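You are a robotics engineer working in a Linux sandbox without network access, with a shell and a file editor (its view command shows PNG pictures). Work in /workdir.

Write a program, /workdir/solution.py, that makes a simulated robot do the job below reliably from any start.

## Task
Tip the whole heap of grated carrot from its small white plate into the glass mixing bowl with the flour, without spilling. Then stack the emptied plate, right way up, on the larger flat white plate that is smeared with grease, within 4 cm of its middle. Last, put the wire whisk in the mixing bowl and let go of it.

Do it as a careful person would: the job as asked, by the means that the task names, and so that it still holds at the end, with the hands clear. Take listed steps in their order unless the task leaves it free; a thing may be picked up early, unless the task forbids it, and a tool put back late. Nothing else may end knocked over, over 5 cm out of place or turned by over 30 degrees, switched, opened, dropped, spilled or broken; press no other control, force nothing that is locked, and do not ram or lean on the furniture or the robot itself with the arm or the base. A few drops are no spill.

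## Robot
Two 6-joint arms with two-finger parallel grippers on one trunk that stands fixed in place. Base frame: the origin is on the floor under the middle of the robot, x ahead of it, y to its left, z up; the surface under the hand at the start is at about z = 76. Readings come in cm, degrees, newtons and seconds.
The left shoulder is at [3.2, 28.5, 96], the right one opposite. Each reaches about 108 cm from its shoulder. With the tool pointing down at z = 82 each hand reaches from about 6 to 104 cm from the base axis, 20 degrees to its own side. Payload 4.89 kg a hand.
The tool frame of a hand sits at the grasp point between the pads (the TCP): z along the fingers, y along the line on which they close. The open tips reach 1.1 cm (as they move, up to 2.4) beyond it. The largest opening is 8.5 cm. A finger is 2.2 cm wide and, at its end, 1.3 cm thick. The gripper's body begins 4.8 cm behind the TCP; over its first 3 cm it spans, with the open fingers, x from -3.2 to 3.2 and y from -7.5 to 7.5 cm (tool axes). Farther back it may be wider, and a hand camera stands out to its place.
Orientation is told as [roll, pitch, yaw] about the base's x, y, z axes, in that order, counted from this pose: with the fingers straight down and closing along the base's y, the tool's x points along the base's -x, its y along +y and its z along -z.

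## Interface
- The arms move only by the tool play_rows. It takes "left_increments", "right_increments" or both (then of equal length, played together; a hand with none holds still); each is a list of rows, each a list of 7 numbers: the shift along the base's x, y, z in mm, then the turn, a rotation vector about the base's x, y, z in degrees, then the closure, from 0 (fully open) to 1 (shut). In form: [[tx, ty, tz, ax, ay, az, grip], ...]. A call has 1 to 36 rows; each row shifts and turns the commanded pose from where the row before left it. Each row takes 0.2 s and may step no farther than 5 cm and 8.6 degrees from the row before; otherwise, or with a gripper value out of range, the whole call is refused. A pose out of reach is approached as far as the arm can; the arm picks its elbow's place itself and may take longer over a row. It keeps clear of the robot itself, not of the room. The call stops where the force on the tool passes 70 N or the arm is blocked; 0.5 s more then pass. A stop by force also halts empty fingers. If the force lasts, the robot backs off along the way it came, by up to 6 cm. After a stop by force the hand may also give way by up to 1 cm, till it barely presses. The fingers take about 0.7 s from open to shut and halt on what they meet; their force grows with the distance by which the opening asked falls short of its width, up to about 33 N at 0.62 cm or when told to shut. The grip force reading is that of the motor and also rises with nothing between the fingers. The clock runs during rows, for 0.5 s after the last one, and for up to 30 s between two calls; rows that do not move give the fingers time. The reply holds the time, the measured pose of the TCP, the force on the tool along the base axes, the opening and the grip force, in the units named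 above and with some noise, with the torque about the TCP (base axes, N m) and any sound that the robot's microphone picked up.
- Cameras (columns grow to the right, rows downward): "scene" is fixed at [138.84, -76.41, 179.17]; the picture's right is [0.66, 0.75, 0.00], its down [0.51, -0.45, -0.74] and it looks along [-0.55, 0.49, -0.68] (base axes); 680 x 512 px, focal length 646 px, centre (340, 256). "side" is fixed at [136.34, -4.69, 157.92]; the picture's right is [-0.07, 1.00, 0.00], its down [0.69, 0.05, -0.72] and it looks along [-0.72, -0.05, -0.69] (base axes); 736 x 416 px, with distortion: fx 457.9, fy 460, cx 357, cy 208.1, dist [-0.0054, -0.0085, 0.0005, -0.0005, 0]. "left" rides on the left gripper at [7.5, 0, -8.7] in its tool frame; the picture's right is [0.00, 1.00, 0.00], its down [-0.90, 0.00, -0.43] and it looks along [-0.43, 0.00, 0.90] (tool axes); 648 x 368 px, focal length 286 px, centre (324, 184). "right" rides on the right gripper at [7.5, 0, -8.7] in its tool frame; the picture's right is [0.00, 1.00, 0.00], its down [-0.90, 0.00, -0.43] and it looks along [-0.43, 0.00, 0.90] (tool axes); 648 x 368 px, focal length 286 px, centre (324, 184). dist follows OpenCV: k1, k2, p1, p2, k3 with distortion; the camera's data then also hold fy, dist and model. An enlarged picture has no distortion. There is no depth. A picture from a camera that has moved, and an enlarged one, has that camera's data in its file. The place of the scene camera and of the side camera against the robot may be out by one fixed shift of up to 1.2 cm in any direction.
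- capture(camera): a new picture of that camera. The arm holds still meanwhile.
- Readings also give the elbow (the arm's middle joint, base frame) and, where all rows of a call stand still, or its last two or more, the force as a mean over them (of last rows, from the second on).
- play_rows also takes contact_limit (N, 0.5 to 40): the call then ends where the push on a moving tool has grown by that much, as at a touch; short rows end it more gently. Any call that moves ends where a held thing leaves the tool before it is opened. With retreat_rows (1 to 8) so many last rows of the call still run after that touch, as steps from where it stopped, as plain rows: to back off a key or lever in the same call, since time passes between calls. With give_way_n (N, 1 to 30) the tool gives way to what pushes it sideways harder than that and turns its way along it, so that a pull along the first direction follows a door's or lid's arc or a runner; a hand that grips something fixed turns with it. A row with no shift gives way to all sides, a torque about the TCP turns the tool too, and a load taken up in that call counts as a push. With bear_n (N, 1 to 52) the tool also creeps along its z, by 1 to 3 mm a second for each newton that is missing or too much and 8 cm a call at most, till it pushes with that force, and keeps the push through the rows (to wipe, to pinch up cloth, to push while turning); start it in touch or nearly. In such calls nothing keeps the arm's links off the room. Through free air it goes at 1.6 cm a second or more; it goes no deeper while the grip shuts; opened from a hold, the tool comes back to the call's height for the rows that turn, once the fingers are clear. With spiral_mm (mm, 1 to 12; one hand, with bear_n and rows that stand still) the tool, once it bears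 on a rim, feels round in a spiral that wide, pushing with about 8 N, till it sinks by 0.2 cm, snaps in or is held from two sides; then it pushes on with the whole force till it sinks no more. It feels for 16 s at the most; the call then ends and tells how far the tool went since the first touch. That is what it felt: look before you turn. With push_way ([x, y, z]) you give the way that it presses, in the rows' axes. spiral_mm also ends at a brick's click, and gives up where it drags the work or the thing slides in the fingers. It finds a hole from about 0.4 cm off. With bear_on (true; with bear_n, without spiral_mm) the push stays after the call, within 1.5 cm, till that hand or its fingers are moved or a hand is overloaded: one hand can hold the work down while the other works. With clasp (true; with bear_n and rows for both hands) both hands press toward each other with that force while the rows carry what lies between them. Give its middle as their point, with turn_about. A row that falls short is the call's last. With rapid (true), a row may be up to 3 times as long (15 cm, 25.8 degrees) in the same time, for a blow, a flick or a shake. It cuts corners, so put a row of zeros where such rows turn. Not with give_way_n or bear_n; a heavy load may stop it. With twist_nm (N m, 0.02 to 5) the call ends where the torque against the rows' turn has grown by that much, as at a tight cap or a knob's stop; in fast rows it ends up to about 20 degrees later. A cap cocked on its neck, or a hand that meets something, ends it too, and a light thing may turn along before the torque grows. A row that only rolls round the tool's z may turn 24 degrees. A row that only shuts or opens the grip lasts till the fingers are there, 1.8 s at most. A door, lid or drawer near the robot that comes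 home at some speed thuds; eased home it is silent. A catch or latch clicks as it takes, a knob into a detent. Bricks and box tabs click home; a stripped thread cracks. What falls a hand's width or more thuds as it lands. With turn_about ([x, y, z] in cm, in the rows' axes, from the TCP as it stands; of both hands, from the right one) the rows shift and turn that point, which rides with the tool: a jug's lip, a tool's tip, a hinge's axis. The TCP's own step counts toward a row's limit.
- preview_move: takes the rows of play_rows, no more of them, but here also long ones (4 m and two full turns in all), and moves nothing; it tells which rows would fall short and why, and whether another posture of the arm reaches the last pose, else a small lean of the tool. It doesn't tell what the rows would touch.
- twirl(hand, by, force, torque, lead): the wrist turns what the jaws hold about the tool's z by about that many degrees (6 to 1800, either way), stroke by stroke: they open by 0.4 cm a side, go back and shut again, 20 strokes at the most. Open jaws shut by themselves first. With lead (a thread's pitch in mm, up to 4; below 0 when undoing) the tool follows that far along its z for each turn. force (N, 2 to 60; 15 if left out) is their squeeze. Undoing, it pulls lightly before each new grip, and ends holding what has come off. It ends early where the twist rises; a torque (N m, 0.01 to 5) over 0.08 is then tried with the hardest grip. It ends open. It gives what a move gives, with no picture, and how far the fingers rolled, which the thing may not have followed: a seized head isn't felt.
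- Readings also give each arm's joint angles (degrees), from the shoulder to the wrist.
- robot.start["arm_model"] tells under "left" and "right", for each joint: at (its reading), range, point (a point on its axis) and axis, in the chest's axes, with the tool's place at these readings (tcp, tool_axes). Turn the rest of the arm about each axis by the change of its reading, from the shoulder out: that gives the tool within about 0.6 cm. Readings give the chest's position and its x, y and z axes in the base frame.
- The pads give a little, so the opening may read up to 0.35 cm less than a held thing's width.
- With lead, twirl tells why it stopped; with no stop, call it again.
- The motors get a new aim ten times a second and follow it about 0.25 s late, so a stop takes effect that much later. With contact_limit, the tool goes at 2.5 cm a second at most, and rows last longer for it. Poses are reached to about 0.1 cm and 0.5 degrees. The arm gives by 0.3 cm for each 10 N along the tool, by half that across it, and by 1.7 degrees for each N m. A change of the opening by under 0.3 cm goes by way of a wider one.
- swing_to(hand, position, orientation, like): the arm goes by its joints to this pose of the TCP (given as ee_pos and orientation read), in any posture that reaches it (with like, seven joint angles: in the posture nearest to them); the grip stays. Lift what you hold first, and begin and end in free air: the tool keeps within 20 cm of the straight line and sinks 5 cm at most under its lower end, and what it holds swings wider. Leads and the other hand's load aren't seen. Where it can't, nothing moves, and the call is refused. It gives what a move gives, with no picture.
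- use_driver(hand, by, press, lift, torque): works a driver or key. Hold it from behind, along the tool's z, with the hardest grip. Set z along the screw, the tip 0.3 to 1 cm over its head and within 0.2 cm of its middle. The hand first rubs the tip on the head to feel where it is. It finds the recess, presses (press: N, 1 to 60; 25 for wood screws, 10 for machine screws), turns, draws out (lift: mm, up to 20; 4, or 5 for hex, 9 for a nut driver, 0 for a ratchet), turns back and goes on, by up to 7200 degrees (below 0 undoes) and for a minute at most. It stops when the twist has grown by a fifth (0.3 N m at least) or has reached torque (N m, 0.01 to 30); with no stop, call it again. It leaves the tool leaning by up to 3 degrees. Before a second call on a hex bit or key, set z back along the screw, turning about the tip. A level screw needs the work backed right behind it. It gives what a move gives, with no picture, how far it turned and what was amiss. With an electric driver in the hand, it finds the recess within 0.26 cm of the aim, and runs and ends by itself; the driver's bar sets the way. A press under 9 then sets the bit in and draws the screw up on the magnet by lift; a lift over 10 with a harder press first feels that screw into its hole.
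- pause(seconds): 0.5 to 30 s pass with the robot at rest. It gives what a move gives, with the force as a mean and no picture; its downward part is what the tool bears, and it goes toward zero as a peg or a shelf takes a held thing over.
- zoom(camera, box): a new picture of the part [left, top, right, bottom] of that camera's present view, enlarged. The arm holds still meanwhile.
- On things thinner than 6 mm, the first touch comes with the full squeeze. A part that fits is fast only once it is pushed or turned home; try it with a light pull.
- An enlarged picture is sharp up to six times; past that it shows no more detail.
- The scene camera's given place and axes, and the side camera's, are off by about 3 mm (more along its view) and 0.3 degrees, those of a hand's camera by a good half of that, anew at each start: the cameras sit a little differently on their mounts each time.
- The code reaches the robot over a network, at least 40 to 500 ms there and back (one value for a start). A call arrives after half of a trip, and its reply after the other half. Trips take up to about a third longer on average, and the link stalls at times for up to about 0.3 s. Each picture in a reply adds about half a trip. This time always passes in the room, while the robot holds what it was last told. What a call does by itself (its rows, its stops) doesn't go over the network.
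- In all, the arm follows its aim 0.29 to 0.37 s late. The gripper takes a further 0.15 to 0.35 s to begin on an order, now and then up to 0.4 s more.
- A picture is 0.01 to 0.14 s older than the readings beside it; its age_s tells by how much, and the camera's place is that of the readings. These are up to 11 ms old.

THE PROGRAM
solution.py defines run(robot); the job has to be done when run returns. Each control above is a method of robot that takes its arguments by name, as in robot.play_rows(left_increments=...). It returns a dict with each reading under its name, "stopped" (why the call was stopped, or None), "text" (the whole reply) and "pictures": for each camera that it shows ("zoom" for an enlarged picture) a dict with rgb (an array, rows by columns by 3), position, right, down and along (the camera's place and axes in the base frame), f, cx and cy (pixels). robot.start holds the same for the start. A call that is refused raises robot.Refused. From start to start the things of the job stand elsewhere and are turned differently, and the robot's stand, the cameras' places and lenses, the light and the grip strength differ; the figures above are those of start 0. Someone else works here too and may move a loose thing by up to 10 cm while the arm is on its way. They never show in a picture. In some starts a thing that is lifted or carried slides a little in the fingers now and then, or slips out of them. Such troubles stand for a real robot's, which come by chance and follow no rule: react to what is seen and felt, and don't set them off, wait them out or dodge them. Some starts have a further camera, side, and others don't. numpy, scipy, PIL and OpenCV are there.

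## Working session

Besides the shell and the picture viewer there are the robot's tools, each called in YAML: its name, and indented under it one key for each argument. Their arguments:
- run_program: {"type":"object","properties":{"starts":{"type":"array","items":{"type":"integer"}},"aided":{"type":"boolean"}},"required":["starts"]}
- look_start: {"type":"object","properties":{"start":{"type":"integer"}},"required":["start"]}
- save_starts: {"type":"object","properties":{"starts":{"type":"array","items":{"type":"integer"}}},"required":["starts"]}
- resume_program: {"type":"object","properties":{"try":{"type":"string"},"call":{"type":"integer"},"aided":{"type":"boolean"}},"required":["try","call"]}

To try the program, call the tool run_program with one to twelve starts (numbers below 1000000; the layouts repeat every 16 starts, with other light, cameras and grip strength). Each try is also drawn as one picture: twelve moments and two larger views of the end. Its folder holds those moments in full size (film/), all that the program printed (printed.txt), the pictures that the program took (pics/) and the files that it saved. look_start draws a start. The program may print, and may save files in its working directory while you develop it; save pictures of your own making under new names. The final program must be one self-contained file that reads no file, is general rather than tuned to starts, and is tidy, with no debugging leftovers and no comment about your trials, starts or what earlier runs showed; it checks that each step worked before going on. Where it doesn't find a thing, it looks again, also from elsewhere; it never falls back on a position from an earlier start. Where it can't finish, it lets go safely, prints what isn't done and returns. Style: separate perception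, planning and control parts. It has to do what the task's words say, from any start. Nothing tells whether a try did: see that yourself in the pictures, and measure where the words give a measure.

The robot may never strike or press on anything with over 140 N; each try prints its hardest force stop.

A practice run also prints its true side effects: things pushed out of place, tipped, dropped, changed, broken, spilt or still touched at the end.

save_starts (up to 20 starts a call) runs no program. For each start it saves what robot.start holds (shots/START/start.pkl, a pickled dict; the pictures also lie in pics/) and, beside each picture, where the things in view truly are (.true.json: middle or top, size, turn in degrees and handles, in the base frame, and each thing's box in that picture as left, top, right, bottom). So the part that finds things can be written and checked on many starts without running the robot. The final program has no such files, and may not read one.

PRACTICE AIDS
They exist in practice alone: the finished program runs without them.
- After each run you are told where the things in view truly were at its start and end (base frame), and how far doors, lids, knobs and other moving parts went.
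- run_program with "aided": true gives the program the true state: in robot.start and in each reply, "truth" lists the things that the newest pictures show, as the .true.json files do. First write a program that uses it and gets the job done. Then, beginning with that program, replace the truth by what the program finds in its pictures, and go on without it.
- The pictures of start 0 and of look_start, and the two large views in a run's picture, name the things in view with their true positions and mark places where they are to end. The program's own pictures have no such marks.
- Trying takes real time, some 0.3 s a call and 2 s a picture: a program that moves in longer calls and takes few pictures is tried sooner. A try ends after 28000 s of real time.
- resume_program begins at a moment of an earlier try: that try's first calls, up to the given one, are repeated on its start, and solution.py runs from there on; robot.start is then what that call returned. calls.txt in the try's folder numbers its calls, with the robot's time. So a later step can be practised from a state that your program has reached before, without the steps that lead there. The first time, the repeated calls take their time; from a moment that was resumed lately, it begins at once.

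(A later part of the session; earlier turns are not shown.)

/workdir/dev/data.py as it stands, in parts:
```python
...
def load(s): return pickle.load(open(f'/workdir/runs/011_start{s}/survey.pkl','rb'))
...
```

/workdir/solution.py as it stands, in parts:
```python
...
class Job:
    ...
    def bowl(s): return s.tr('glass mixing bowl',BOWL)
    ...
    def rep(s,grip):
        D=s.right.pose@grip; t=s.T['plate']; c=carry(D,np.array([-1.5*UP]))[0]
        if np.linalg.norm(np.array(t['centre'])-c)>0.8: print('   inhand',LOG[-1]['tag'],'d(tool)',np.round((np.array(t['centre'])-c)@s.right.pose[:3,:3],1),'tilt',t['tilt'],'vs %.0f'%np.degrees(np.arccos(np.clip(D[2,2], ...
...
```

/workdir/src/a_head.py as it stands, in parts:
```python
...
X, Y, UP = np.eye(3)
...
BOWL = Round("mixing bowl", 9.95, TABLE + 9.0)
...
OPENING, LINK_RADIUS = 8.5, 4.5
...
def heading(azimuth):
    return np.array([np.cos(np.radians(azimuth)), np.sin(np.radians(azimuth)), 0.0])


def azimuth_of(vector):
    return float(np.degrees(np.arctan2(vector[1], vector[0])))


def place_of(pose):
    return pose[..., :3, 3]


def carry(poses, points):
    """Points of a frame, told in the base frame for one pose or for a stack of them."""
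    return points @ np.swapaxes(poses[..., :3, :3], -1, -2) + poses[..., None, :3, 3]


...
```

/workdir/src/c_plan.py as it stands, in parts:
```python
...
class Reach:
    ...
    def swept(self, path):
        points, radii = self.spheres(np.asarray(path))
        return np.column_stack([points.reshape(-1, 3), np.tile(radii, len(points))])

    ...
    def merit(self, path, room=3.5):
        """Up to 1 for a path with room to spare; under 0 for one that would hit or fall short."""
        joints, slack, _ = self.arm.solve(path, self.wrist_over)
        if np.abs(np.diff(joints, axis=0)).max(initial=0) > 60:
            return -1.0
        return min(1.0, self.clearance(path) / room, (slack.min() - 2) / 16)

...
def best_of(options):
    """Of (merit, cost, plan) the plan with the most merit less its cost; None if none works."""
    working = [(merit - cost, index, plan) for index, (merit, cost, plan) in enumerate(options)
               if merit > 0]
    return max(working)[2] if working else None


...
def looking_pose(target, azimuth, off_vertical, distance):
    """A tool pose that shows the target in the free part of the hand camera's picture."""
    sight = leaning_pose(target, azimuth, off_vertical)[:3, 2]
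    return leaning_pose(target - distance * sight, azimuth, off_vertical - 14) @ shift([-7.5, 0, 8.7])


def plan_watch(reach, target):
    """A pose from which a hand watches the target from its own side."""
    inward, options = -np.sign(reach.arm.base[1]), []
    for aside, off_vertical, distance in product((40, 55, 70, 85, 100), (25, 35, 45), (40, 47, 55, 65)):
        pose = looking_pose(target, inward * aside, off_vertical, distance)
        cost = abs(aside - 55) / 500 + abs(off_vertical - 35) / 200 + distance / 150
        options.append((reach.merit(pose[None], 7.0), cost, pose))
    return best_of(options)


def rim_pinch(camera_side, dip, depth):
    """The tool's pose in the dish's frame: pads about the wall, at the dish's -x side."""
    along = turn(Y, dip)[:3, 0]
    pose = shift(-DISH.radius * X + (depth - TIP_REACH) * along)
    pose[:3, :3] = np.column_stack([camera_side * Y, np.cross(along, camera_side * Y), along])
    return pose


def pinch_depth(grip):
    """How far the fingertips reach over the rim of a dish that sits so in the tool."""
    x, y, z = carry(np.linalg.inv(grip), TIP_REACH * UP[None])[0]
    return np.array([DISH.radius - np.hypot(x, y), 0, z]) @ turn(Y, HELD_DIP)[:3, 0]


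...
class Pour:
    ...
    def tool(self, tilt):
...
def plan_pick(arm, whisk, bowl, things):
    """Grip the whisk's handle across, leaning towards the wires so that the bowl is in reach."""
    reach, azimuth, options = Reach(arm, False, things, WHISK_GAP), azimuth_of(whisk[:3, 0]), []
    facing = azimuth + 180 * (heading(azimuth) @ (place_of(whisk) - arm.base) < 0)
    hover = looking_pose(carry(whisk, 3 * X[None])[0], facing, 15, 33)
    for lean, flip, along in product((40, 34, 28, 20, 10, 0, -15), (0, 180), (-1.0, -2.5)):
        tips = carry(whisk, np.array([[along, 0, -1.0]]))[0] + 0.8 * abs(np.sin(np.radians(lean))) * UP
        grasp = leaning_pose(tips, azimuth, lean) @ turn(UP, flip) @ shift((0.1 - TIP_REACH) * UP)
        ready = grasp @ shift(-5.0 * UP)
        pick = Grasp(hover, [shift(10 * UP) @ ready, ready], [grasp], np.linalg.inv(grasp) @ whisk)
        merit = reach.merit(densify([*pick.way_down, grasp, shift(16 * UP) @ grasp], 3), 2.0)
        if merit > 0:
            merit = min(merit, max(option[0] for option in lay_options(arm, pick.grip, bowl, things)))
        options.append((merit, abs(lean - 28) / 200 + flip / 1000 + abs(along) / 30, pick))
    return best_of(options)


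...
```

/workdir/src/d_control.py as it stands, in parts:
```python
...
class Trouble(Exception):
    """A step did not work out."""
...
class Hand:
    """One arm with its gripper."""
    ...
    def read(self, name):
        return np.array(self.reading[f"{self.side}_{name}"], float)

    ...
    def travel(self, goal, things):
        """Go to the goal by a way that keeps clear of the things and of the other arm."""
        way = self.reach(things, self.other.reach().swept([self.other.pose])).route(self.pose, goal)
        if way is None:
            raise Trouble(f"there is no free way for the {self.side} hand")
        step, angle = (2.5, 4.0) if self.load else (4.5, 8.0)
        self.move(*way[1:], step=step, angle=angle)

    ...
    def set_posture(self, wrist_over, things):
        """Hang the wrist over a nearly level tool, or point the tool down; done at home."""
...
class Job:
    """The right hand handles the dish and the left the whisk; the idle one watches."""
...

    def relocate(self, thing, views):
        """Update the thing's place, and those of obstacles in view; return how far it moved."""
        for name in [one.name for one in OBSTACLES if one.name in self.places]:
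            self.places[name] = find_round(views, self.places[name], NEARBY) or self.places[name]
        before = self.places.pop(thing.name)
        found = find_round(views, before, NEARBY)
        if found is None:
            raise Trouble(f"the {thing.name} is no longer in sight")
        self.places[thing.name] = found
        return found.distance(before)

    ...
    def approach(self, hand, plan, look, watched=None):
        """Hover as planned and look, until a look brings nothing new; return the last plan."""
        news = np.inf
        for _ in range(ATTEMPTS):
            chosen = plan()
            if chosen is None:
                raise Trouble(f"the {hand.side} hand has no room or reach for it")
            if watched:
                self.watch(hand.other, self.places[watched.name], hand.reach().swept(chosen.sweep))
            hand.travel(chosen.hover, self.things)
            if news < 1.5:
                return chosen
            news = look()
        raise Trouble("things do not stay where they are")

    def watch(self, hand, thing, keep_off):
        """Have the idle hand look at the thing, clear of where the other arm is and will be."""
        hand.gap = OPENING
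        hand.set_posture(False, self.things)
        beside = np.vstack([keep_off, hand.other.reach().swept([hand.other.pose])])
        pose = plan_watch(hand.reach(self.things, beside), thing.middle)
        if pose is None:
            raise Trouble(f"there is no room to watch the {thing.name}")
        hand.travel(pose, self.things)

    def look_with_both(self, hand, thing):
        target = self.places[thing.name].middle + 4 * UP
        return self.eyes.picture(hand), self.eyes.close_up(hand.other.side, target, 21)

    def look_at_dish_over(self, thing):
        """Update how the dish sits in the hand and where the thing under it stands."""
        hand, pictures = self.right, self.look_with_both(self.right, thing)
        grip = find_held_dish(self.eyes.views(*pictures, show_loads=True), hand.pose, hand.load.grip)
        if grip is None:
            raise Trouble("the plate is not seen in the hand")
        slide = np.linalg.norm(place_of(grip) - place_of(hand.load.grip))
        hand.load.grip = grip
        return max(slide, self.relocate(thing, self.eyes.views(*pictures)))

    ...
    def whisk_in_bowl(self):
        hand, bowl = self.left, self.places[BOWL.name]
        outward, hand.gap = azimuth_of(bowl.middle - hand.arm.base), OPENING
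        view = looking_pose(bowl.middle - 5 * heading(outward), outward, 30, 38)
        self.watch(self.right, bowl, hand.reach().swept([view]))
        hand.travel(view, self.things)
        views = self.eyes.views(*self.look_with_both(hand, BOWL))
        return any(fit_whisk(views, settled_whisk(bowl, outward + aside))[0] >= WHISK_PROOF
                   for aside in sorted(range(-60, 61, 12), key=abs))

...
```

```bash
cd /workdir && python3 - <<'EOF'
p='src/c_plan.py'; s=open(p).read()
a=s.index('def plan_watch'); b=s.index('def rim_pinch')
s=s[:a]+'''def plan_look(reach, target, azimuth, off_vertical, distance):
    """The looking pose nearest to the wished one that is free and in reach."""
    options = []
    for aside, lower, farther in product((0, -15, 15, -30, 30), (0, -10, 10, 20), (0, 7, 15, 25)):
        pose = looking_pose(target, azimuth + aside, off_vertical + lower, distance + farther)
        options.append((reach.merit(pose[None], 7.0), abs(aside) / 500 + abs(lower) / 200 + farther / 150, pose))
    return best_of(options)


'''+s[b:]
s=s.replace('''    hover = looking_pose(carry(whisk, 3 * X[None])[0], facing, 15, 33)
''','''    hover = plan_look(reach, carry(whisk, 3 * X[None])[0], facing, 15, 33)
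''')
open(p,'w').write(s)
p='src/d_control.py'; s=open(p).read()
s=s.replace('''        """Go to the goal by a way that keeps clear of the things and of the other arm."""
''','''        """Go to the goal by a way that keeps clear of the things and of the other arm."""
        if goal is None:
            raise Trouble(f"there is no free place for the {self.side} hand")
''')
a=s.index('    def watch(self'); b=s.index('    def look_with_both')
s=s[:a]+'''    def watch(self, hand, thing, keep_off=()):
        """Have the idle hand look at the thing from its own side, clear of the other arm's poses."""
        hand.set_posture(False, self.things)
        hand.gap = OPENING
        reach = hand.reach(self.things, hand.other.reach().swept([hand.other.pose, *keep_off]))
        inward = -65 * np.sign(hand.arm.base[1])
        hand.travel(plan_look(reach, self.places[thing.name].middle, inward, 35, 40), self.things)

'''+s[b:]
s=s.replace("self.watch(hand.other, self.places[watched.name], hand.reach().swept(chosen.sweep))","self.watch(hand.other, watched, chosen.sweep)")
s=s.replace('''        view = looking_pose(bowl.middle - 5 * heading(outward), outward, 30, 38)
        self.watch(self.right, bowl, hand.reach().swept([view]))
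        hand.travel(view, self.things)
''','''        reach = hand.reach(self.things, self.right.reach().swept([self.right.pose]))
        hand.travel(plan_look(reach, bowl.middle - 5 * heading(outward), outward, 30, 38), self.things)
        self.watch(self.right, BOWL)
''')
open(p,'w').write(s)
EOF
cat > dev/tail.py <<'EOF'


import pickle as _pk, inspect as _in
_N=open('notes.txt','w'); _T={}; _J=[]
_NAMES={'carrot plate':'plate','mixing bowl':'glass mixing bowl','greasy plate':'used side plate'}
def _who(): return '/'.join(f.function for f in _in.stack(0)[2:6] if f.function not in('<lambda>','<genexpr>','<listcomp>','persist','run','approach','_w'))
def _note(*a): print(*a,file=_N,flush=True)
class _Spy:
    def __init__(s,r): s._r=r; s.start=r.start; s.Refused=r.Refused; s._take(r.start)
    def _take(s,rep):
        for t in rep.get('truth') or []: _T[t['name']]=t
        return rep
    def __getattr__(s,n): return lambda **k: s._take(getattr(s._r,n)(**k))
_bp=best_places; _fits=[]
def best_places(views,thing,reach,cell,count=1):
    r=_bp(views,thing,reach,cell,count); _fits.append(r[0][0])
    if 'afar' in _who(): _note('afar %.2f'%r[0][0])
    return r
_fr=find_round
def find_round(views,thing,reach):
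    r=_fr(views,thing,reach); t=_T.get(_NAMES.get(thing.name))
    _note('round',thing.name.replace(' ','_'),_who(),'%.2f %.2f'%(max(_fits[-2:]),min(_fits[-2:])),'none' if r is None else '%.2f %.2f'%((r.x-t['centre'][0],r.y-t['centre'][1]) if t else (r.x-thing.x,r.y-thing.y)))
    return r
_fh=find_held_dish
def find_held_dish(views,tool,grip):
    g=_fh(views,tool,grip); t=_T.get('plate')
    if g is None: _note('held none')
    else:
        D=tool@g; _note('held',_who(),'depth %.1f'%pinch_depth(g),'change',np.round(place_of(g)-place_of(grip),1),*(['err',np.round((np.array(t['centre'])-carry(D,np.array([-1.45*UP]))[0])@tool[:3,:3],1),'tilt %.0f/%s'%(np.degrees(np.arccos(np.clip(D[2,2],-1,1))),t['tilt'])] if t else []))
    return g
_cs=carrot_share
def carrot_share(*a):
    r=_cs(*a); _note('carrot %.4f'%r); return r
_fw=fit_whisk
def fit_whisk(views,w):
    r=_fw(views,w); who=_who()
    if 'find_whisk' not in who: _note('whiskfit',who,'%.2f'%r[0],np.round(place_of(np.linalg.inv(w)@r[1]),1))
    else: _fits.append(r[0])
    return r
_fk=find_whisk
def find_whisk(views,around,reach):
    r=_fk(views,around,reach); t=_T.get('whisk')
    _note('whisk',_who(),np.round(sorted(_fits[-6:])[::-1][:3],2),'none' if r is None else (np.round(carry(np.linalg.inv(r),np.array([t['centre']]))[0][:2]-(5.95,-0.12),2),round((azimuth_of(r[:3,0])-t['yaw']+90)%180-90,1)) if t else '')
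    return r
_feel=Hand.feel
def _f(s,*poses,**k):
    r=_feel(s,*poses,**k); _note('feel',_who(),r,'left %.2f'%np.linalg.norm(place_of(s.pose)-place_of(poses[-1])),'w',s.width); return r
Hand.feel=_f
_tk=Hand.take
def _t(s,load,lift):
    try: _tk(s,load,lift)
    finally: _note('take',load.name,s.width)
Hand.take=_t
def run(robot):
    job=Job(_Spy(robot)); job.run(); _note('time',job.right.reading['time_s'])
EOF
export OMP_NUM_THREADS=1; (python3 dev/fake.py 0 1 2 3 4 5 6 7 > tmp/o1.txt 2>&1 & python3 dev/fake.py 8 9 10 11 12 13 14 15 > tmp/o2.txt 2>&1; wait); cat tmp/o1.txt tmp/o2.txt | grep -c "job is done"; cat tmp/o1.txt tmp/o2.txt | grep -i "trying\|not done\|error" | head;  grep -ho "'slack': ([0-9.-]*\|'arms': ([0-9.-]*" tmp/o1.txt tmp/o2.txt | sort -t'(' -k2 -n | awk '!s[$1]++'
cat src/a_head.py src/b_see.py src/c_plan.py src/d_control.py dev/tail.py > solution.py; python3 -c "import ast;ast.parse(open('solution.py').read())"; wc solution.py
```

```text
16
'arms': (5.2
'slack': (9.2
 1263  6853 60916 solution.py
```

run_program:
  starts: [2,6,9,10]
  aided: true

```text
start 2: the program ran to its end; ended at 367 s after 130 calls; force stops 0; side effects: none; picture: runs/016_start2/film.png
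truly, at the start (base frame, cm): plate middle [95.9, -26.8, 77.6], turned -90.0 degrees; glass mixing bowl middle [98.3, -7.5, 80.5], turned -90.0 degrees; used side plate middle [51.9, -17.1, 77.0], turned -165.0 degrees; whisk middle [84.4, 11.2, 77.9], turned -11.0 degrees
truly, at the end (base frame, cm): plate middle [51.4, -17.0, 78.1], turned -101.0 degrees; glass mixing bowl middle [98.2, -7.6, 80.5], turned -90.0 degrees; used side plate middle [51.4, -17.1, 77.0], turned -165.0 degrees; whisk middle [93.9, -5.3, 84.4], turned -28.0 degrees; cereal bowl middle [79.5, -43.5, 79.4], turned -90.0 degrees
Trying to tip the carrot into the bowl: the right hand did not get there (it fell short).
Trying to tip the carrot into the bowl: the right hand did not get there (it fell short).
The job is done.

start 6: the program ran to its end; ended at 323 s after 130 calls; force stops 0; side effects: none; picture: runs/016_start6/film.png
truly, at the start (base frame, cm): plate middle [95.9, -16.8, 77.6], turned -90.0 degrees; glass mixing bowl middle [98.3, 2.5, 80.5], turned -90.0 degrees; used side plate middle [58.4, -12.9, 77.0], turned -171.0 degrees; whisk middle [84.4, 21.2, 77.9], turned -11.0 degrees
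truly, at the end (base frame, cm): plate middle [56.9, -13.1, 78.1], turned -94.0 degrees; glass mixing bowl middle [98.2, 2.5, 80.5], turned -90.0 degrees; used side plate middle [56.8, -12.9, 77.0], turned -170.0 degrees; whisk middle [93.7, 4.2, 84.4], turned -24.0 degrees; cereal bowl middle [79.5, -33.5, 79.4], turned -90.0 degrees
Trying to tip the carrot into the bowl: the carrot plate slipped out of the fingers.
Trying to put the whisk in the bowl: the whisk slipped out of the fingers.
The job is done.

start 9: the program ran to its end; ended at 261 s after 92 calls; force stops 0; side effects: none; picture: runs/016_start9/film.png
truly, at the start (base frame, cm): plate middle [90.9, -16.8, 77.6], turned -90.0 degrees; glass mixing bowl middle [93.3, 2.5, 80.5], turned -90.0 degrees; used side plate middle [51.2, 3.6, 77.0], turned 80.0 degrees; whisk middle [79.4, 21.2, 77.9], turned -11.0 degrees
truly, at the end (base frame, cm): plate middle [51.3, 3.4, 78.1], turned -94.0 degrees; glass mixing bowl middle [93.2, 2.4, 80.5], turned -90.0 degrees; used side plate middle [51.2, 3.6, 77.0], turned 80.0 degrees; whisk middle [88.7, 4.2, 84.2], turned -24.0 degrees; cereal bowl middle [74.5, -33.5, 79.4], turned -90.0 degrees
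The job is done.

start 10: the program ran to its end; ended at 248 s after 95 calls; force stops 0; side effects: none; picture: runs/016_start10/film.png
truly, at the start (base frame, cm): plate middle [85.9, -21.7, 77.6], turned -90.0 degrees; glass mixing bowl middle [88.3, -2.5, 80.5], turned -90.0 degrees; used side plate middle [40.5, -16.9, 77.0], turned 151.0 degrees; whisk middle [74.4, 16.2, 77.9], turned -11.0 degrees; cereal bowl middle [69.5, -38.5, 79.4], turned -90.0 degrees
truly, at the end (base frame, cm): plate middle [40.8, -17.0, 78.1], turned -129.0 degrees; glass mixing bowl middle [88.2, -2.5, 80.5], turned -90.0 degrees; used side plate middle [40.5, -16.9, 77.0], turned 151.0 degrees; whisk middle [83.8, -0.4, 84.2], turned -28.0 degrees; cereal bowl middle [69.5, -38.5, 79.4], turned -90.0 degrees
The job is done.
```

```bash
cd /workdir && grep -v "round mug\|round white\|round bottle" runs/016_start2/notes.txt | sed -e 's/look_at_dish_over/ladv/; s/relocate/rel/' | cut -c1-130; echo; grep -v "round mug\|round white\|round bottle" runs/016_start6/notes.txt | sed -e 's/look_at_dish_over/ladv/; s/relocate/rel/' | cut -c1-130; grep -h "round mug\|round white\|round bottle" runs/016_start*/notes.txt | grep -v search | awk '{ if ($6!="none" && ($6*$6+$7*$7)>1) print }'
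```

```text
round carrot_plate search/survey/tip_carrot 0.44 0.14 0.08 0.12
round greasy_plate search/survey/tip_carrot 0.38 0.19 -0.02 0.22
round mixing_bowl search/survey/tip_carrot 0.44 0.22 -0.12 0.18
whisk search/survey/tip_carrot [0.56 0.45 0.19] (array([-0.18, -0.02]), -1.0)
round carrot_plate rel/pick_up_dish 0.43 0.13 -0.04 -0.10
round carrot_plate confirm/pick_up_dish/tip_carrot 0.26 0.12 0.30 0.12
feel pick_up_dish/tip_carrot False left 0.05 w 1.36
take carrot plate 0.38
held ladv/tip_carrot depth 2.6 change [ 0.3  0.5 -0.2] err [-0.2  0.  -0. ] tilt 5/4
round mixing_bowl rel/ladv 0.52 0.21 -0.02 0.16
afar 0.44
afar 0.39
carrot 0.0390
carrot 0.0175
carrot 0.0044
feel withdraw False left 1.13 w 0.38
feel withdraw False left 0.00 w 8.52
held ladv/tip_carrot depth 2.4 change [-0.1  0.   0.2] err [-0.1  0.  -0.4] tilt 0/1
round mixing_bowl rel/ladv 0.40 0.16 0.06 0.26
afar 0.42
afar 0.36
carrot 0.0042
carrot 0.0044
carrot 0.0039
feel withdraw False left 0.74 w 0.38
feel withdraw False left 0.00 w 8.52
held ladv/tip_carrot depth 2.4 change [-0.1 -0.  -0. ] err [-0.1  0.  -0.3] tilt 0/1
round mixing_bowl rel/ladv 0.40 0.16 0.12 0.26
afar 0.42
afar 0.35
carrot 0.0037
carrot 0.0033
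carrot 0.0029
carrot 0.0020
held ladv/stack_dish depth 2.6 change [ 0.  -0.  -0.1] err [-0.1  0.1 -0.1] tilt 4/5
round greasy_plate rel/ladv 0.35 0.09 -0.14 0.12
round greasy_plate confirm/stack_dish 0.46 0.09 -0.02 0.22
feel set_dish_down/stack_dish True left 1.65 w 0.38
round carrot_plate stack_dish 0.39 0.08 0.02 0.14
round greasy_plate stack_dish 0.32 0.09 0.14 0.24
whisk rel_whisk/pick_up_whisk [0.68 0.66 0.25] (array([-0.04, -0.06]), -1.0)
whiskfit pick_up_whisk/put_whisk 0.54 [-1.  -0.1  0. ]
feel pick_up_whisk/put_whisk False left 0.19 w 4.24
take whisk 1.83
round mixing_bowl rel/lay_whisk 0.48 0.11 -0.22 -0.06
round mixing_bowl confirm/lay_whisk/put_whisk 0.38 0.18 -0.12 0.16
feel lay_whisk/put_whisk True left 2.22 w 1.83
feel lay_whisk/put_whisk True left 2.10 w 1.83
whiskfit whisk_in_bowl/put_whisk 0.45 [-1.3  0.2  0. ]
time 367.1

round carrot_plate search/survey/tip_carrot 0.42 0.13 0.08 -0.52
round greasy_plate search/survey/tip_carrot 0.43 0.18 0.08 -0.14
round mixing_bowl search/survey/tip_carrot 0.38 0.16 -0.02 -0.26
whisk search/survey/tip_carrot [0.51 0.38 0.22] (array([0.6 , 0.41]), -2.5)
round carrot_plate rel/pick_up_dish 0.48 0.10 -0.36 -0.08
round carrot_plate confirm/pick_up_dish/tip_carrot 0.37 0.10 -0.80 -0.40
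feel pick_up_dish/tip_carrot False left 0.20 w 1.44
take carrot plate 0.02
feel withdraw False left 0.12 w 0.02
feel withdraw False left 0.00 w 8.54
round carrot_plate search/survey/tip_carrot 0.41 0.12 0.14 -0.52
round carrot_plate rel/pick_up_dish 0.45 0.19 -0.30 -0.08
round carrot_plate confirm/pick_up_dish/tip_carrot 0.36 0.11 -0.74 -0.28
feel pick_up_dish/tip_carrot False left 0.11 w 1.36
take carrot plate 0.46
held ladv/tip_carrot depth 1.8 change [-0.   0.3  0.8] err [ 0.2  0.2 -0.2] tilt 3/4
round mixing_bowl rel/ladv 0.53 0.15 -0.14 -0.16
afar 0.57
afar 0.53
carrot 0.0381
carrot 0.0067
carrot 0.0029
carrot 0.0036
held ladv/stack_dish depth 1.7 change [ 0.1 -0.1  0.1] err [-0.1  0.2  0. ] tilt 4/4
round greasy_plate rel/ladv 0.46 0.11 -0.14 -0.12
round greasy_plate confirm/stack_dish 0.46 0.15 -0.14 -0.02
feel set_dish_down/stack_dish True left 1.30 w 0.38
round carrot_plate stack_dish 0.43 0.07 -0.18 0.08
round greasy_plate stack_dish 0.35 0.08 -0.08 0.00
whisk rel_whisk/pick_up_whisk [0.76 0.73 0.34] (array([-0.33,  0.09]), -1.0)
whiskfit pick_up_whisk/put_whisk 0.67 [-0.6  0.   0. ]
feel pick_up_whisk/put_whisk False left 0.11 w 4.21
take whisk 0.01
feel withdraw False left 0.01 w 8.52
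feel withdraw False left 0.10 w 0.01
whisk rel_whisk/pick_up_whisk [0.77 0.64 0.55] (array([-0.07,  0.09]), 0.0)
whiskfit pick_up_whisk/put_whisk 0.69 [1.2 0.  0. ]
feel pick_up_whisk/put_whisk False left 0.15 w 4.27
take whisk 1.84
round mixing_bowl rel/lay_whisk 0.50 0.16 0.16 -0.38
round mixing_bowl confirm/lay_whisk/put_whisk 0.40 0.11 0.04 -0.38
feel lay_whisk/put_whisk True left 1.93 w 1.84
feel lay_whisk/put_whisk True left 2.77 w 1.84
whiskfit whisk_in_bowl/put_whisk 0.49 [0.4 0.  0. ]
time 322.6
round bottle relocate/look_at_dish_over 0.29 0.28 -3.84 6.14
round bottle relocate/look_at_dish_over 0.29 0.29 3.86 -6.08
round white_bowl relocate/pick_up_dish 0.23 0.13 -0.98 1.54
round white_bowl relocate/look_at_dish_over 0.39 0.10 1.32 -1.66
round white_bowl relocate/pick_up_dish 0.22 0.14 -0.78 1.00
round white_bowl relocate/look_at_dish_over 0.34 0.12 0.98 -0.34
round bottle relocate/lay_whisk 0.37 0.20 -1.00 -0.88
```

View /workdir/runs/016_start6/film.png

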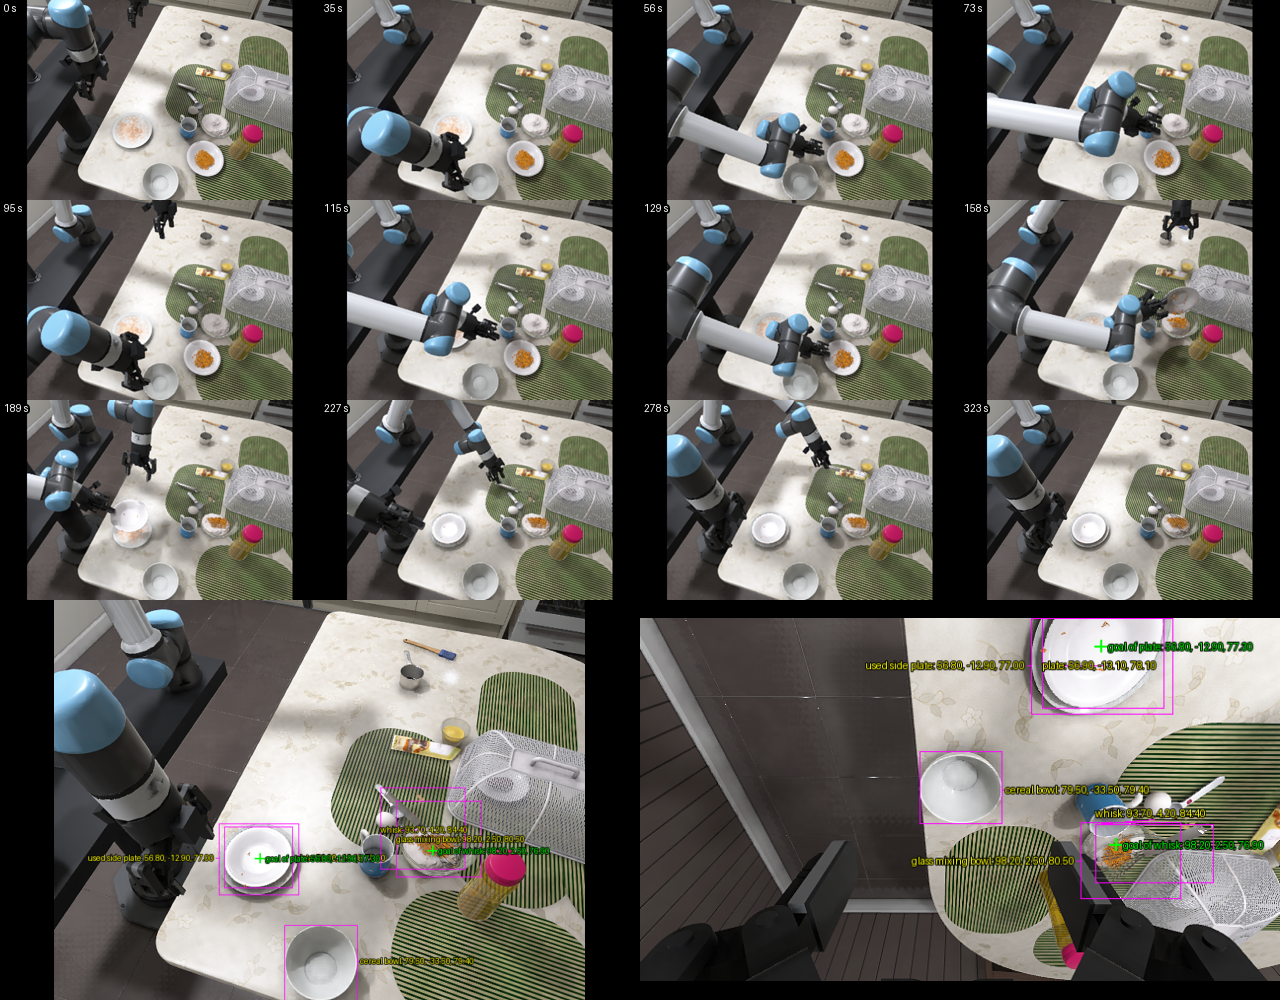

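```bash
cd /workdir; ls; wc -l src/*; cat src/d_control.py
```

```text
dev
old
pics
runs
shots
solution.py
src
start0
tmp
  202 src/a_head.py
  241 src/b_see.py
  260 src/c_plan.py
  505 src/d_control.py
 1208 total


# ======================================================================================
# Control: moving the hands, taking pictures, and the steps of the job with their checks
# ======================================================================================

MAX_ROWS = 36
ATTEMPTS = 6
HOME = {"right": (60, -34, 118), "left": (55, 40, 118)}
SAFE_HEIGHT = TABLE + 28
WORKPLACE, WORKPLACE_REACH = (72, -5), 52       # the part of the table that is searched
NEARBY = 13                                     # how far a thing may have been moved
STACK_TOLERANCE = 3.2

# Places of the TCP, with azimuth and lean, from which the hands scan the table. The rounds
# after the first three are only made while something is still missing.
SCAN = [{"right": ((50, -28, 118), 0, 0), "left": ((50, 18, 118), 0, 0)},
        {"right": ((66, -30, 115), 0, 12), "left": ((66, 20, 115), -10, 12)},
        {"right": ((76, -38, 113), 25, 28), "left": ((76, 0, 113), -20, 22)},
        {"left": ((78, 28, 116), -30, 20), "right": ((78, -16, 116), 10, 20)},
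        {"right": ((52, -40, 112), 50, 15), "left": ((52, 10, 112), -50, 15)}]


class Trouble(Exception):
    """A step did not work out."""


@dataclass
class Load:
    """A held thing: its pose in the tool, its shape, and the least opening that shows it."""
    name: str
    grip: np.ndarray
    shape: np.ndarray
    least_width: float
    taken_at: np.ndarray = None


class Hand:
    """One arm with its gripper."""

    def __init__(self, robot, side):
        self.robot, self.side, self.reading = robot, side, robot.start
        self.arm = Kinematics(robot.start, side)
        self.gap = OPENING
        self.load = self.other = None

    def call(self, control, **arguments):
        """Use a control of the robot and keep its readings; return why it stopped, if it did."""
        try:
            self.reading = self.other.reading = control(**arguments)
        except self.robot.Refused as refusal:
            raise Trouble(f"the robot refused a move ({refusal})") from refusal
        return self.reading["stopped"]

    def read(self, name):
        return np.array(self.reading[f"{self.side}_{name}"], float)

    @property
    def pose(self):
        pose = shift(self.read("ee_pos"))
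        pose[:3, :3] = Rotation.from_euler("xyz", self.read("orientation"), degrees=True).as_matrix()
        return pose @ TOOL_DOWN

    @property
    def width(self):
        return float(self.read("width"))

    @property
    def wrist_over(self):
        return bool(self.read("joint angles")[5] < 0)

    def check_load(self):
        if self.load and self.width < self.load.least_width:
            name, self.load = self.load.name, None
            raise Trouble(f"the {name} slipped out of the fingers")

    def reach(self, things=(), beside=None):
        load = carry_balls(self.load.grip, self.load.shape) if self.load else None
        return Reach(self.arm, self.wrist_over, things, max(self.width, self.gap), load, beside)

    def play(self, path, gaps=None, **options):
        """Play one row for each step of the path; return why it was stopped, if it was."""
        gaps = np.full(len(path) - 1, self.gap) if gaps is None else gaps
        rows, self.gap = [], gaps[-1]
        for a, b, gap in zip(path, path[1:], gaps):
            move, spin = step_between(a, b)
            rows.append([*(10 * move), *spin, np.clip(1 - gap / OPENING, 0, 1)])
        for part in np.array_split(np.array(rows), np.ceil(len(rows) / MAX_ROWS)):
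            stopped = self.call(self.robot.play_rows, **{f"{self.side}_increments": part.tolist()}, **options)
            self.check_load()
            self.other.check_load()
            if stopped:
                return stopped
        return None

    def move(self, *poses, step=3.0, angle=6.0, **options):
        """Go smoothly through the poses, and check that the hand got there."""
        self.check_arrival(poses[-1], self.play(eased([self.pose, *poses], step, angle), **options))

    def check_arrival(self, goal, stopped):
        move, spin = step_between(self.pose, goal)
        if stopped or np.linalg.norm(move) > 1.0 or np.linalg.norm(spin) > 4:
            raise Trouble(f"the {self.side} hand did not get there ({stopped or 'it fell short'})")

    def feel(self, *poses, force, step=0.25):
        """Creep through the poses until a touch; true if there was one."""
        return bool(self.play(densify([self.pose, *poses], step, 2.0), contact_limit=force))

    def travel(self, goal, things):
        """Go to the goal by a way that keeps clear of the things and of the other arm."""
        if goal is None:
            raise Trouble(f"there is no free place for the {self.side} hand")
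        way = self.reach(things, self.other.reach().swept([self.other.pose])).route(self.pose, goal)
        if way is None:
            raise Trouble(f"there is no free way for the {self.side} hand")
        step, angle = (2.5, 4.0) if self.load else (4.5, 8.0)
        self.move(*way[1:], step=step, angle=angle)

    def park(self, things):
        """Go home; a load stays as level as it is."""
        if self.load or self.wrist_over:
            self.travel(shift(HOME[self.side] - place_of(self.pose)) @ self.pose, things)
        else:
            self.travel(leaning_pose(HOME[self.side], 0, 10), things)

    def set_posture(self, wrist_over, things):
        """Hang the wrist over a nearly level tool, or point the tool down; done at home."""
        if self.wrist_over == wrist_over:
            return
        self.park(things)
        goal = leaning_pose(HOME[self.side], 0, 10)
        if wrist_over:
            goal = leaning_pose(HOME[self.side], 10, 90 - PINCH_DIP) @ turn(UP, 90)
        joints = self.arm.solve(goal[None], wrist_over)[0][0]
        orientation = Rotation.from_matrix((goal @ TOOL_DOWN)[:3, :3]).as_euler("xyz", degrees=True)
        self.check_arrival(goal, self.call(
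            self.robot.swing_to, hand=self.side, position=place_of(goal).tolist(),
            orientation=orientation.tolist(), like=np.insert(joints, 2, 0).tolist()))

    def take(self, load, lift):
        """Shut the fingers on a thing and lift it."""
        self.play([self.pose] * 4, np.zeros(3))
        if not load.least_width < self.width < load.least_width + 1.2:
            self.play([self.pose] * 4, np.full(3, self.width + 1.6))
            self.move(self.pose @ shift(-5 * UP), step=1.0)
            raise Trouble("the fingers did not close on the thing")
        self.load = replace(load, taken_at=self.pose)
        self.move(shift(lift * UP) @ self.pose, step=1.5)

    def let_go(self, gap, rise=0.0):
        """Open the fingers slowly, rising so that a finger under the thing sinks less."""
        self.load = None
        self.play([shift(height * UP) @ self.pose for height in np.linspace(0, rise, 7)],
                  np.linspace(self.width + 0.2, gap, 6))

    def shake(self, stroke):
        low = self.pose
        stopped = self.play([low] + [shift(stroke * UP) @ low, low] * 4 + [low] * 3, rapid=True)
        self.check_arrival(low, stopped)

    def withdraw(self):
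        """Rise clear of the things on the table."""
        with suppress(Trouble):
            self.feel(shift(max(0, SAFE_HEIGHT - self.pose[2, 3]) * UP) @ self.pose, force=20, step=0.5)


class Eyes:
    """Takes pictures, and blanks out what the robot hides in them."""

    def __init__(self, robot, hands):
        self.robot, self.hands = robot, {hand.side: hand for hand in hands}
        self.start_poses = {hand.side: hand.pose for hand in hands}

    def picture(self, hand):
        return self.robot.capture(camera=hand.side)["pictures"][hand.side]

    def close_up(self, camera, target, radius):
        """An enlarged picture of what lies within the radius around the target."""
        first = self.robot.start["pictures"][camera]
        pose, size = camera_pose(first), first["rgb"].shape[1::-1]
        if camera in self.hands:
            pose = self.hands[camera].pose @ np.linalg.inv(self.start_poses[camera]) @ pose
        ray = carry(np.linalg.inv(pose), target[None])[0]
        scale = first["f"] / max(ray[2], 10.0)
        middle = np.clip((first["cx"], first["cy"]) + scale * ray[:2], 0, size)
        box = np.clip([middle - scale * radius, middle + scale * radius], 0, size).astype(int)
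        return self.robot.zoom(camera=camera, box=box.ravel().tolist())["pictures"]["zoom"]

    def views(self, *pictures, show_loads=False):
        blockers = []
        for hand in self.hands.values():
            blockers.extend(skins(Reach(hand.arm, hand.wrist_over, (), hand.width).swept([hand.pose])))
            if hand.load and not show_loads:
                blockers.append(skins(carry_balls(hand.pose @ hand.load.grip, hand.load.shape)).reshape(-1, 3))
        return [View(picture, blockers) for picture in pictures]


class Job:
    """The right hand handles the dish and the left the whisk; the idle one watches."""

    def __init__(self, robot):
        self.left, self.right = Hand(robot, "left"), Hand(robot, "right")
        self.left.other, self.right.other = self.right, self.left
        self.eyes = Eyes(robot, (self.left, self.right))
        self.places = {}        # the round things that stand on the table, by name
        self.whisk = None       # the whisk's pose, while it lies on the table
        self.dish_origin = None

    @property
    def things(self):
        return list(self.places.values())

    def run(self):
        steps = [("tip the carrot into the bowl", self.tip_carrot),
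                 ("stack the emptied plate", self.stack_dish),
                 ("put the whisk in the bowl", self.put_whisk)]
        while steps and self.persist(*steps[0]):
            steps.pop(0)
        self.persist("let go and clear the hands", self.clear_hands)
        print("Not done: " + "; ".join(name for name, _ in steps) + "." if steps else "The job is done.")

    def persist(self, name, step):
        """Try a step again and again, each time from how things then are."""
        for _ in range(ATTEMPTS):
            try:
                step()
                return True
            except Trouble as trouble:
                print(f"Trying to {name}: {trouble}.")
                self.right.withdraw()
                self.left.withdraw()
        return False

    # ---- Keeping track of the things

    def missing(self):
        """The names of the things that are neither held nor known to stand somewhere."""
        held = [hand.load.name for hand in (self.left, self.right) if hand.load]
        return {*OUTLINES, *([WHISK] if self.whisk is None else [])} - {*self.places, *held}

    def survey(self, *needed):
        """If one of the needed things is missing, scan the table with the empty hands."""
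        if not self.missing() & set(needed):
            return
        for hand in (self.right, self.left):
            if hand.load:
                hand.park(self.things)
            else:
                hand.set_posture(False, self.things)
        views = []
        for count, stations in enumerate(SCAN, 1):
            for side, station in stations.items():
                hand = self.eyes.hands[side]
                if not hand.load:
                    hand.gap = OPENING
                    hand.travel(leaning_pose(*station), self.things)
                    views += self.eyes.views(self.eyes.picture(hand))
            if count >= 3:
                self.search(views)
                if not self.missing():
                    return
        for name in self.missing() & set(needed):
            raise Trouble(f"the {name} cannot be found")

    def search(self, views):
        for thing in (DISH, STACKED_DISH, PLATTER, BOWL, *OBSTACLES):
            if thing.name in self.missing():
                found = find_round(views, thing.at(WORKPLACE), WORKPLACE_REACH)
                if found:
                    self.places[thing.name] = found
        if WHISK in self.missing():
            self.whisk = find_whisk(views, WORKPLACE, WORKPLACE_REACH)

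    def relocate(self, thing, views):
        """Update the thing's place, and those of obstacles in view; return how far it moved."""
        for name in [one.name for one in OBSTACLES if one.name in self.places]:
            self.places[name] = find_round(views, self.places[name], NEARBY) or self.places[name]
        before = self.places.pop(thing.name)
        found = find_round(views, before, NEARBY)
        if found is None:
            raise Trouble(f"the {thing.name} is no longer in sight")
        self.places[thing.name] = found
        return found.distance(before)

    def confirm(self, thing, pictures):
        """A last look, from close by, that the thing is still where it was."""
        known = self.places[thing.name]
        seen = find_round(self.eyes.views(*pictures), known, NEARBY)
        if seen is None or seen.distance(known) > 2.0:
            raise Trouble(f"the {thing.name} is not where it was")

    def approach(self, hand, plan, look, watched=None):
        """Hover as planned and look, until a look brings nothing new; return the last plan."""
        news = np.inf
        for _ in range(ATTEMPTS):
            chosen = plan()
            if chosen is None:
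                raise Trouble(f"the {hand.side} hand has no room or reach for it")
            if watched:
                self.watch(hand.other, watched, chosen.sweep)
            hand.travel(chosen.hover, self.things)
            if news < 1.5:
                return chosen
            news = look()
        raise Trouble("things do not stay where they are")

    def watch(self, hand, thing, keep_off=()):
        """Have the idle hand look at the thing from its own side, clear of the other arm's poses."""
        hand.set_posture(False, self.things)
        hand.gap = OPENING
        reach = hand.reach(self.things, hand.other.reach().swept([hand.other.pose, *keep_off]))
        inward = -65 * np.sign(hand.arm.base[1])
        hand.travel(plan_look(reach, self.places[thing.name].middle, inward, 35, 40), self.things)

    def look_with_both(self, hand, thing):
        target = self.places[thing.name].middle + 4 * UP
        return self.eyes.picture(hand), self.eyes.close_up(hand.other.side, target, 21)

    def look_at_dish_over(self, thing):
        """Update how the dish sits in the hand and where the thing under it stands."""
        hand, pictures = self.right, self.look_with_both(self.right, thing)
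        grip = find_held_dish(self.eyes.views(*pictures, show_loads=True), hand.pose, hand.load.grip)
        if grip is None:
            raise Trouble("the plate is not seen in the hand")
        slide = np.linalg.norm(place_of(grip) - place_of(hand.load.grip))
        hand.load.grip = grip
        return max(slide, self.relocate(thing, self.eyes.views(*pictures)))

    # ---- The dish

    def pick_up_dish(self):
        hand = self.right
        self.left.park(self.things)
        hand.set_posture(True, self.things)
        hand.gap = PINCH_GAP
        pinch = self.approach(
            hand, lambda: plan_pinch(hand.arm, self.places[DISH.name], self.places[BOWL.name], self.things),
            lambda: self.relocate(DISH, self.eyes.views(self.eyes.picture(hand))))
        hand.move(*pinch.way_down, step=0.5, contact_limit=8)
        self.confirm(DISH, [self.eyes.picture(hand)])
        hand.feel(*pinch.way_in, force=4)
        if np.linalg.norm(place_of(hand.pose) - place_of(pinch.way_in[-1])) > 0.9:
            hand.move(hand.pose @ shift(-5 * UP), step=1.0)
            raise Trouble("the fingers did not get over the plate's rim")
        hand.move(hand.pose @ shift(-0.1 * UP))
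        self.dish_origin = self.places.pop(DISH.name)
        hand.take(Load(DISH.name, pinch.grip, DISH_BALLS, 0.15), lift=12)

    def set_dish_down(self, placing):
        """Lower the dish from over its place until it bears, and draw the fingers out."""
        hand = self.right
        if not hand.feel(shift(-2 * UP) @ placing.rest, force=2.5):
            raise Trouble("there is nothing under the plate")
        hand.let_go(2.6, rise=0.6)
        hand.move(shift(placing.onward) @ hand.pose, step=1.0)
        hand.move(shift(14 * UP) @ hand.pose)

    def put_dish_back(self):
        hand = self.right
        placing = plan_set_down(hand.arm, hand.load.grip, self.dish_origin, self.things, hand.load.taken_at)
        if placing is None:
            raise Trouble("there is no room to put the plate back")
        hand.travel(placing.hover, self.things)
        self.set_dish_down(placing)
        self.places[DISH.name] = self.dish_origin

    def carrot_on_dish(self, picture):
        view, = self.eyes.views(picture, show_loads=True)
        return carrot_share(view, self.right.pose @ self.right.load.grip, DISH.radius - 1)

    def bowl_from_afar(self, bowl, reach):
        """The score and the place that the fixed camera gives the bowl."""
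        views = self.eyes.views(self.eyes.close_up("scene", self.places[BOWL.name].middle, 14))
        return best_places(views, bowl, reach, 0.1)[0]

    def tip_carrot(self):
        hand = self.right
        self.survey(DISH.name, BOWL.name)
        if not hand.load:
            self.pick_up_dish()
        pour = self.approach(
            hand, lambda: best_of(pour_options(hand.arm, hand.load.grip, self.places[BOWL.name], self.things)),
            lambda: self.look_at_dish_over(BOWL), watched=BOWL)
        if pinch_depth(hand.load.grip) < 1.5:
            self.put_dish_back()
            raise Trouble("the plate had slid too far out of the fingers")
        score, seen = self.bowl_from_afar(pour.bowl, 2.0)
        hand.move(*pour.path(0, SAFE_TILT), step=2.0, angle=4.0)
        if score > 0.25 and self.bowl_from_afar(seen, 0.3)[0] < score / 2:
            hand.move(*pour.path(SAFE_TILT, 0), pour.hover, step=2.0, angle=4.0)
            raise Trouble("the bowl is not where it was")
        hand.move(*pour.path(SAFE_TILT, FULL_TILT), step=2.0, angle=3.0)
        for stroke in SHAKES:
            if self.carrot_on_dish(self.eyes.picture(hand)) > 0.003:
                hand.shake(stroke)
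        hand.move(*pour.path(FULL_TILT, 0), pour.hover, angle=5.0)
        if self.carrot_on_dish(self.eyes.close_up("left", place_of(hand.pose @ hand.load.grip), 12)) > 0.06:
            raise Trouble("carrot is left on the plate")

    def stack_dish(self):
        hand = self.right
        self.survey(DISH.name, PLATTER.name, BOWL.name)
        if not hand.load:
            off = self.places[DISH.name].distance(self.places[PLATTER.name])
            if off < PLATTER.radius:
                self.places[DISH.name] = STACKED_DISH.at(self.places[DISH.name].middle)
            if off < STACK_TOLERANCE:
                return
            self.pick_up_dish()
        placing = self.approach(
            hand, lambda: plan_set_down(hand.arm, hand.load.grip, STACKED_DISH.at(self.places[PLATTER.name].middle),
                                        self.things, hand.load.taken_at),
            lambda: self.look_at_dish_over(PLATTER), watched=PLATTER)
        hand.move(shift(5 * UP) @ placing.rest, step=1.5)
        self.confirm(PLATTER, self.look_with_both(hand, PLATTER))
        self.set_dish_down(placing)
        platter, views = self.places[PLATTER.name], self.eyes.views(*self.look_with_both(hand, PLATTER))
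        dish = find_round(views, STACKED_DISH.at(platter.middle), NEARBY)
        self.places[PLATTER.name] = platter = find_round(views, platter, NEARBY) or platter
        if dish is None or dish.distance(platter) > STACK_TOLERANCE:
            raise Trouble("the plate is not seen in the middle of the greasy plate")
        self.places[DISH.name] = dish

    # ---- The whisk

    def relocate_whisk(self, views):
        before, self.whisk = self.whisk, find_whisk(views, place_of(self.whisk), NEARBY)
        if self.whisk is None:
            raise Trouble("the whisk is no longer in sight")
        return np.linalg.norm(carry(self.whisk, WHISK_BALLS[:, :3]) - carry(before, WHISK_BALLS[:, :3]), axis=1).max()

    def pick_up_whisk(self):
        hand = self.left
        self.right.gap = hand.gap = OPENING
        self.right.park(self.things)
        pick = self.approach(
            hand, lambda: plan_pick(hand.arm, self.whisk, self.places[BOWL.name], self.things),
            lambda: self.relocate_whisk(self.eyes.views(self.eyes.close_up("left", carry(self.whisk, 7 * X[None])[0], 16))))
        hand.gap = WHISK_GAP
        hand.travel(pick.way_down[0], self.things)
        hand.move(*pick.way_down[1:], step=0.5, contact_limit=8)
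        score, seen = fit_whisk(self.eyes.views(self.eyes.picture(hand)), self.whisk)
        if score < 0.7 * WHISK_PROOF or abs((np.linalg.inv(self.whisk) @ seen)[1, 3]) > 0.9:
            raise Trouble("the whisk is not where it was")
        hand.feel(*pick.way_in, force=4)
        if np.linalg.norm(place_of(hand.pose) - place_of(pick.way_in[-1])) > 0.9:
            raise Trouble("the fingers did not get around the whisk's handle")
        grip = np.linalg.inv(hand.pose) @ self.whisk
        hand.take(Load(WHISK, grip, WHISK_BALLS, 1.2), lift=16)

    def put_whisk_back(self):
        hand, rest = self.left, self.left.load.taken_at
        hand.travel(shift(16 * UP) @ rest, self.things)
        hand.feel(shift(0.2 * UP) @ rest, force=2.5)
        hand.let_go(WHISK_GAP)
        hand.move(hand.pose @ shift(-7 * UP), step=1.0)

    def lay_whisk(self):
        """Rest the handle on the rim, slide the wires up to the far wall, and let go."""
        hand = self.left
        lay = self.approach(
            hand, lambda: best_of(lay_options(hand.arm, hand.load.grip, self.places[BOWL.name], self.things)),
            lambda: self.relocate(BOWL, self.eyes.views(*self.look_with_both(hand, BOWL))), watched=BOWL)
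        self.whisk = None
        hand.move(shift(2.5 * UP) @ lay.rest, step=0.5, angle=3.0, contact_limit=8)
        self.confirm(BOWL, self.look_with_both(hand, BOWL))
        if not hand.feel(shift(-2 * UP) @ lay.rest, force=1.5, step=0.08):
            raise Trouble("the bowl's rim was not felt")
        hand.move(shift(0.2 * UP) @ hand.pose)
        hand.feel(shift(lay.onward) @ hand.pose, force=1.5, step=0.08)
        hand.let_go(3.0)
        hand.move(hand.pose @ shift(-10 * UP), step=1.0)

    def whisk_in_bowl(self):
        hand, bowl = self.left, self.places[BOWL.name]
        outward, hand.gap = azimuth_of(bowl.middle - hand.arm.base), OPENING
        reach = hand.reach(self.things, self.right.reach().swept([self.right.pose]))
        hand.travel(plan_look(reach, bowl.middle - 5 * heading(outward), outward, 30, 38), self.things)
        self.watch(self.right, BOWL)
        views = self.eyes.views(*self.look_with_both(hand, BOWL))
        return any(fit_whisk(views, settled_whisk(bowl, outward + aside))[0] >= WHISK_PROOF
                   for aside in sorted(range(-60, 61, 12), key=abs))

    def put_whisk(self):
        self.survey(BOWL.name)
        if not self.left.load:
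            if self.whisk is None and self.whisk_in_bowl():
                return
            self.survey(WHISK)
            self.pick_up_whisk()
        self.lay_whisk()
        if not self.whisk_in_bowl():
            raise Trouble("the whisk is not seen in the bowl")

    def clear_hands(self):
        if self.right.load:
            self.put_dish_back()
        if self.left.load:
            self.put_whisk_back()
        self.left.park(self.things)
        self.right.park(self.things)


def run(robot):
    Job(robot).run()
```

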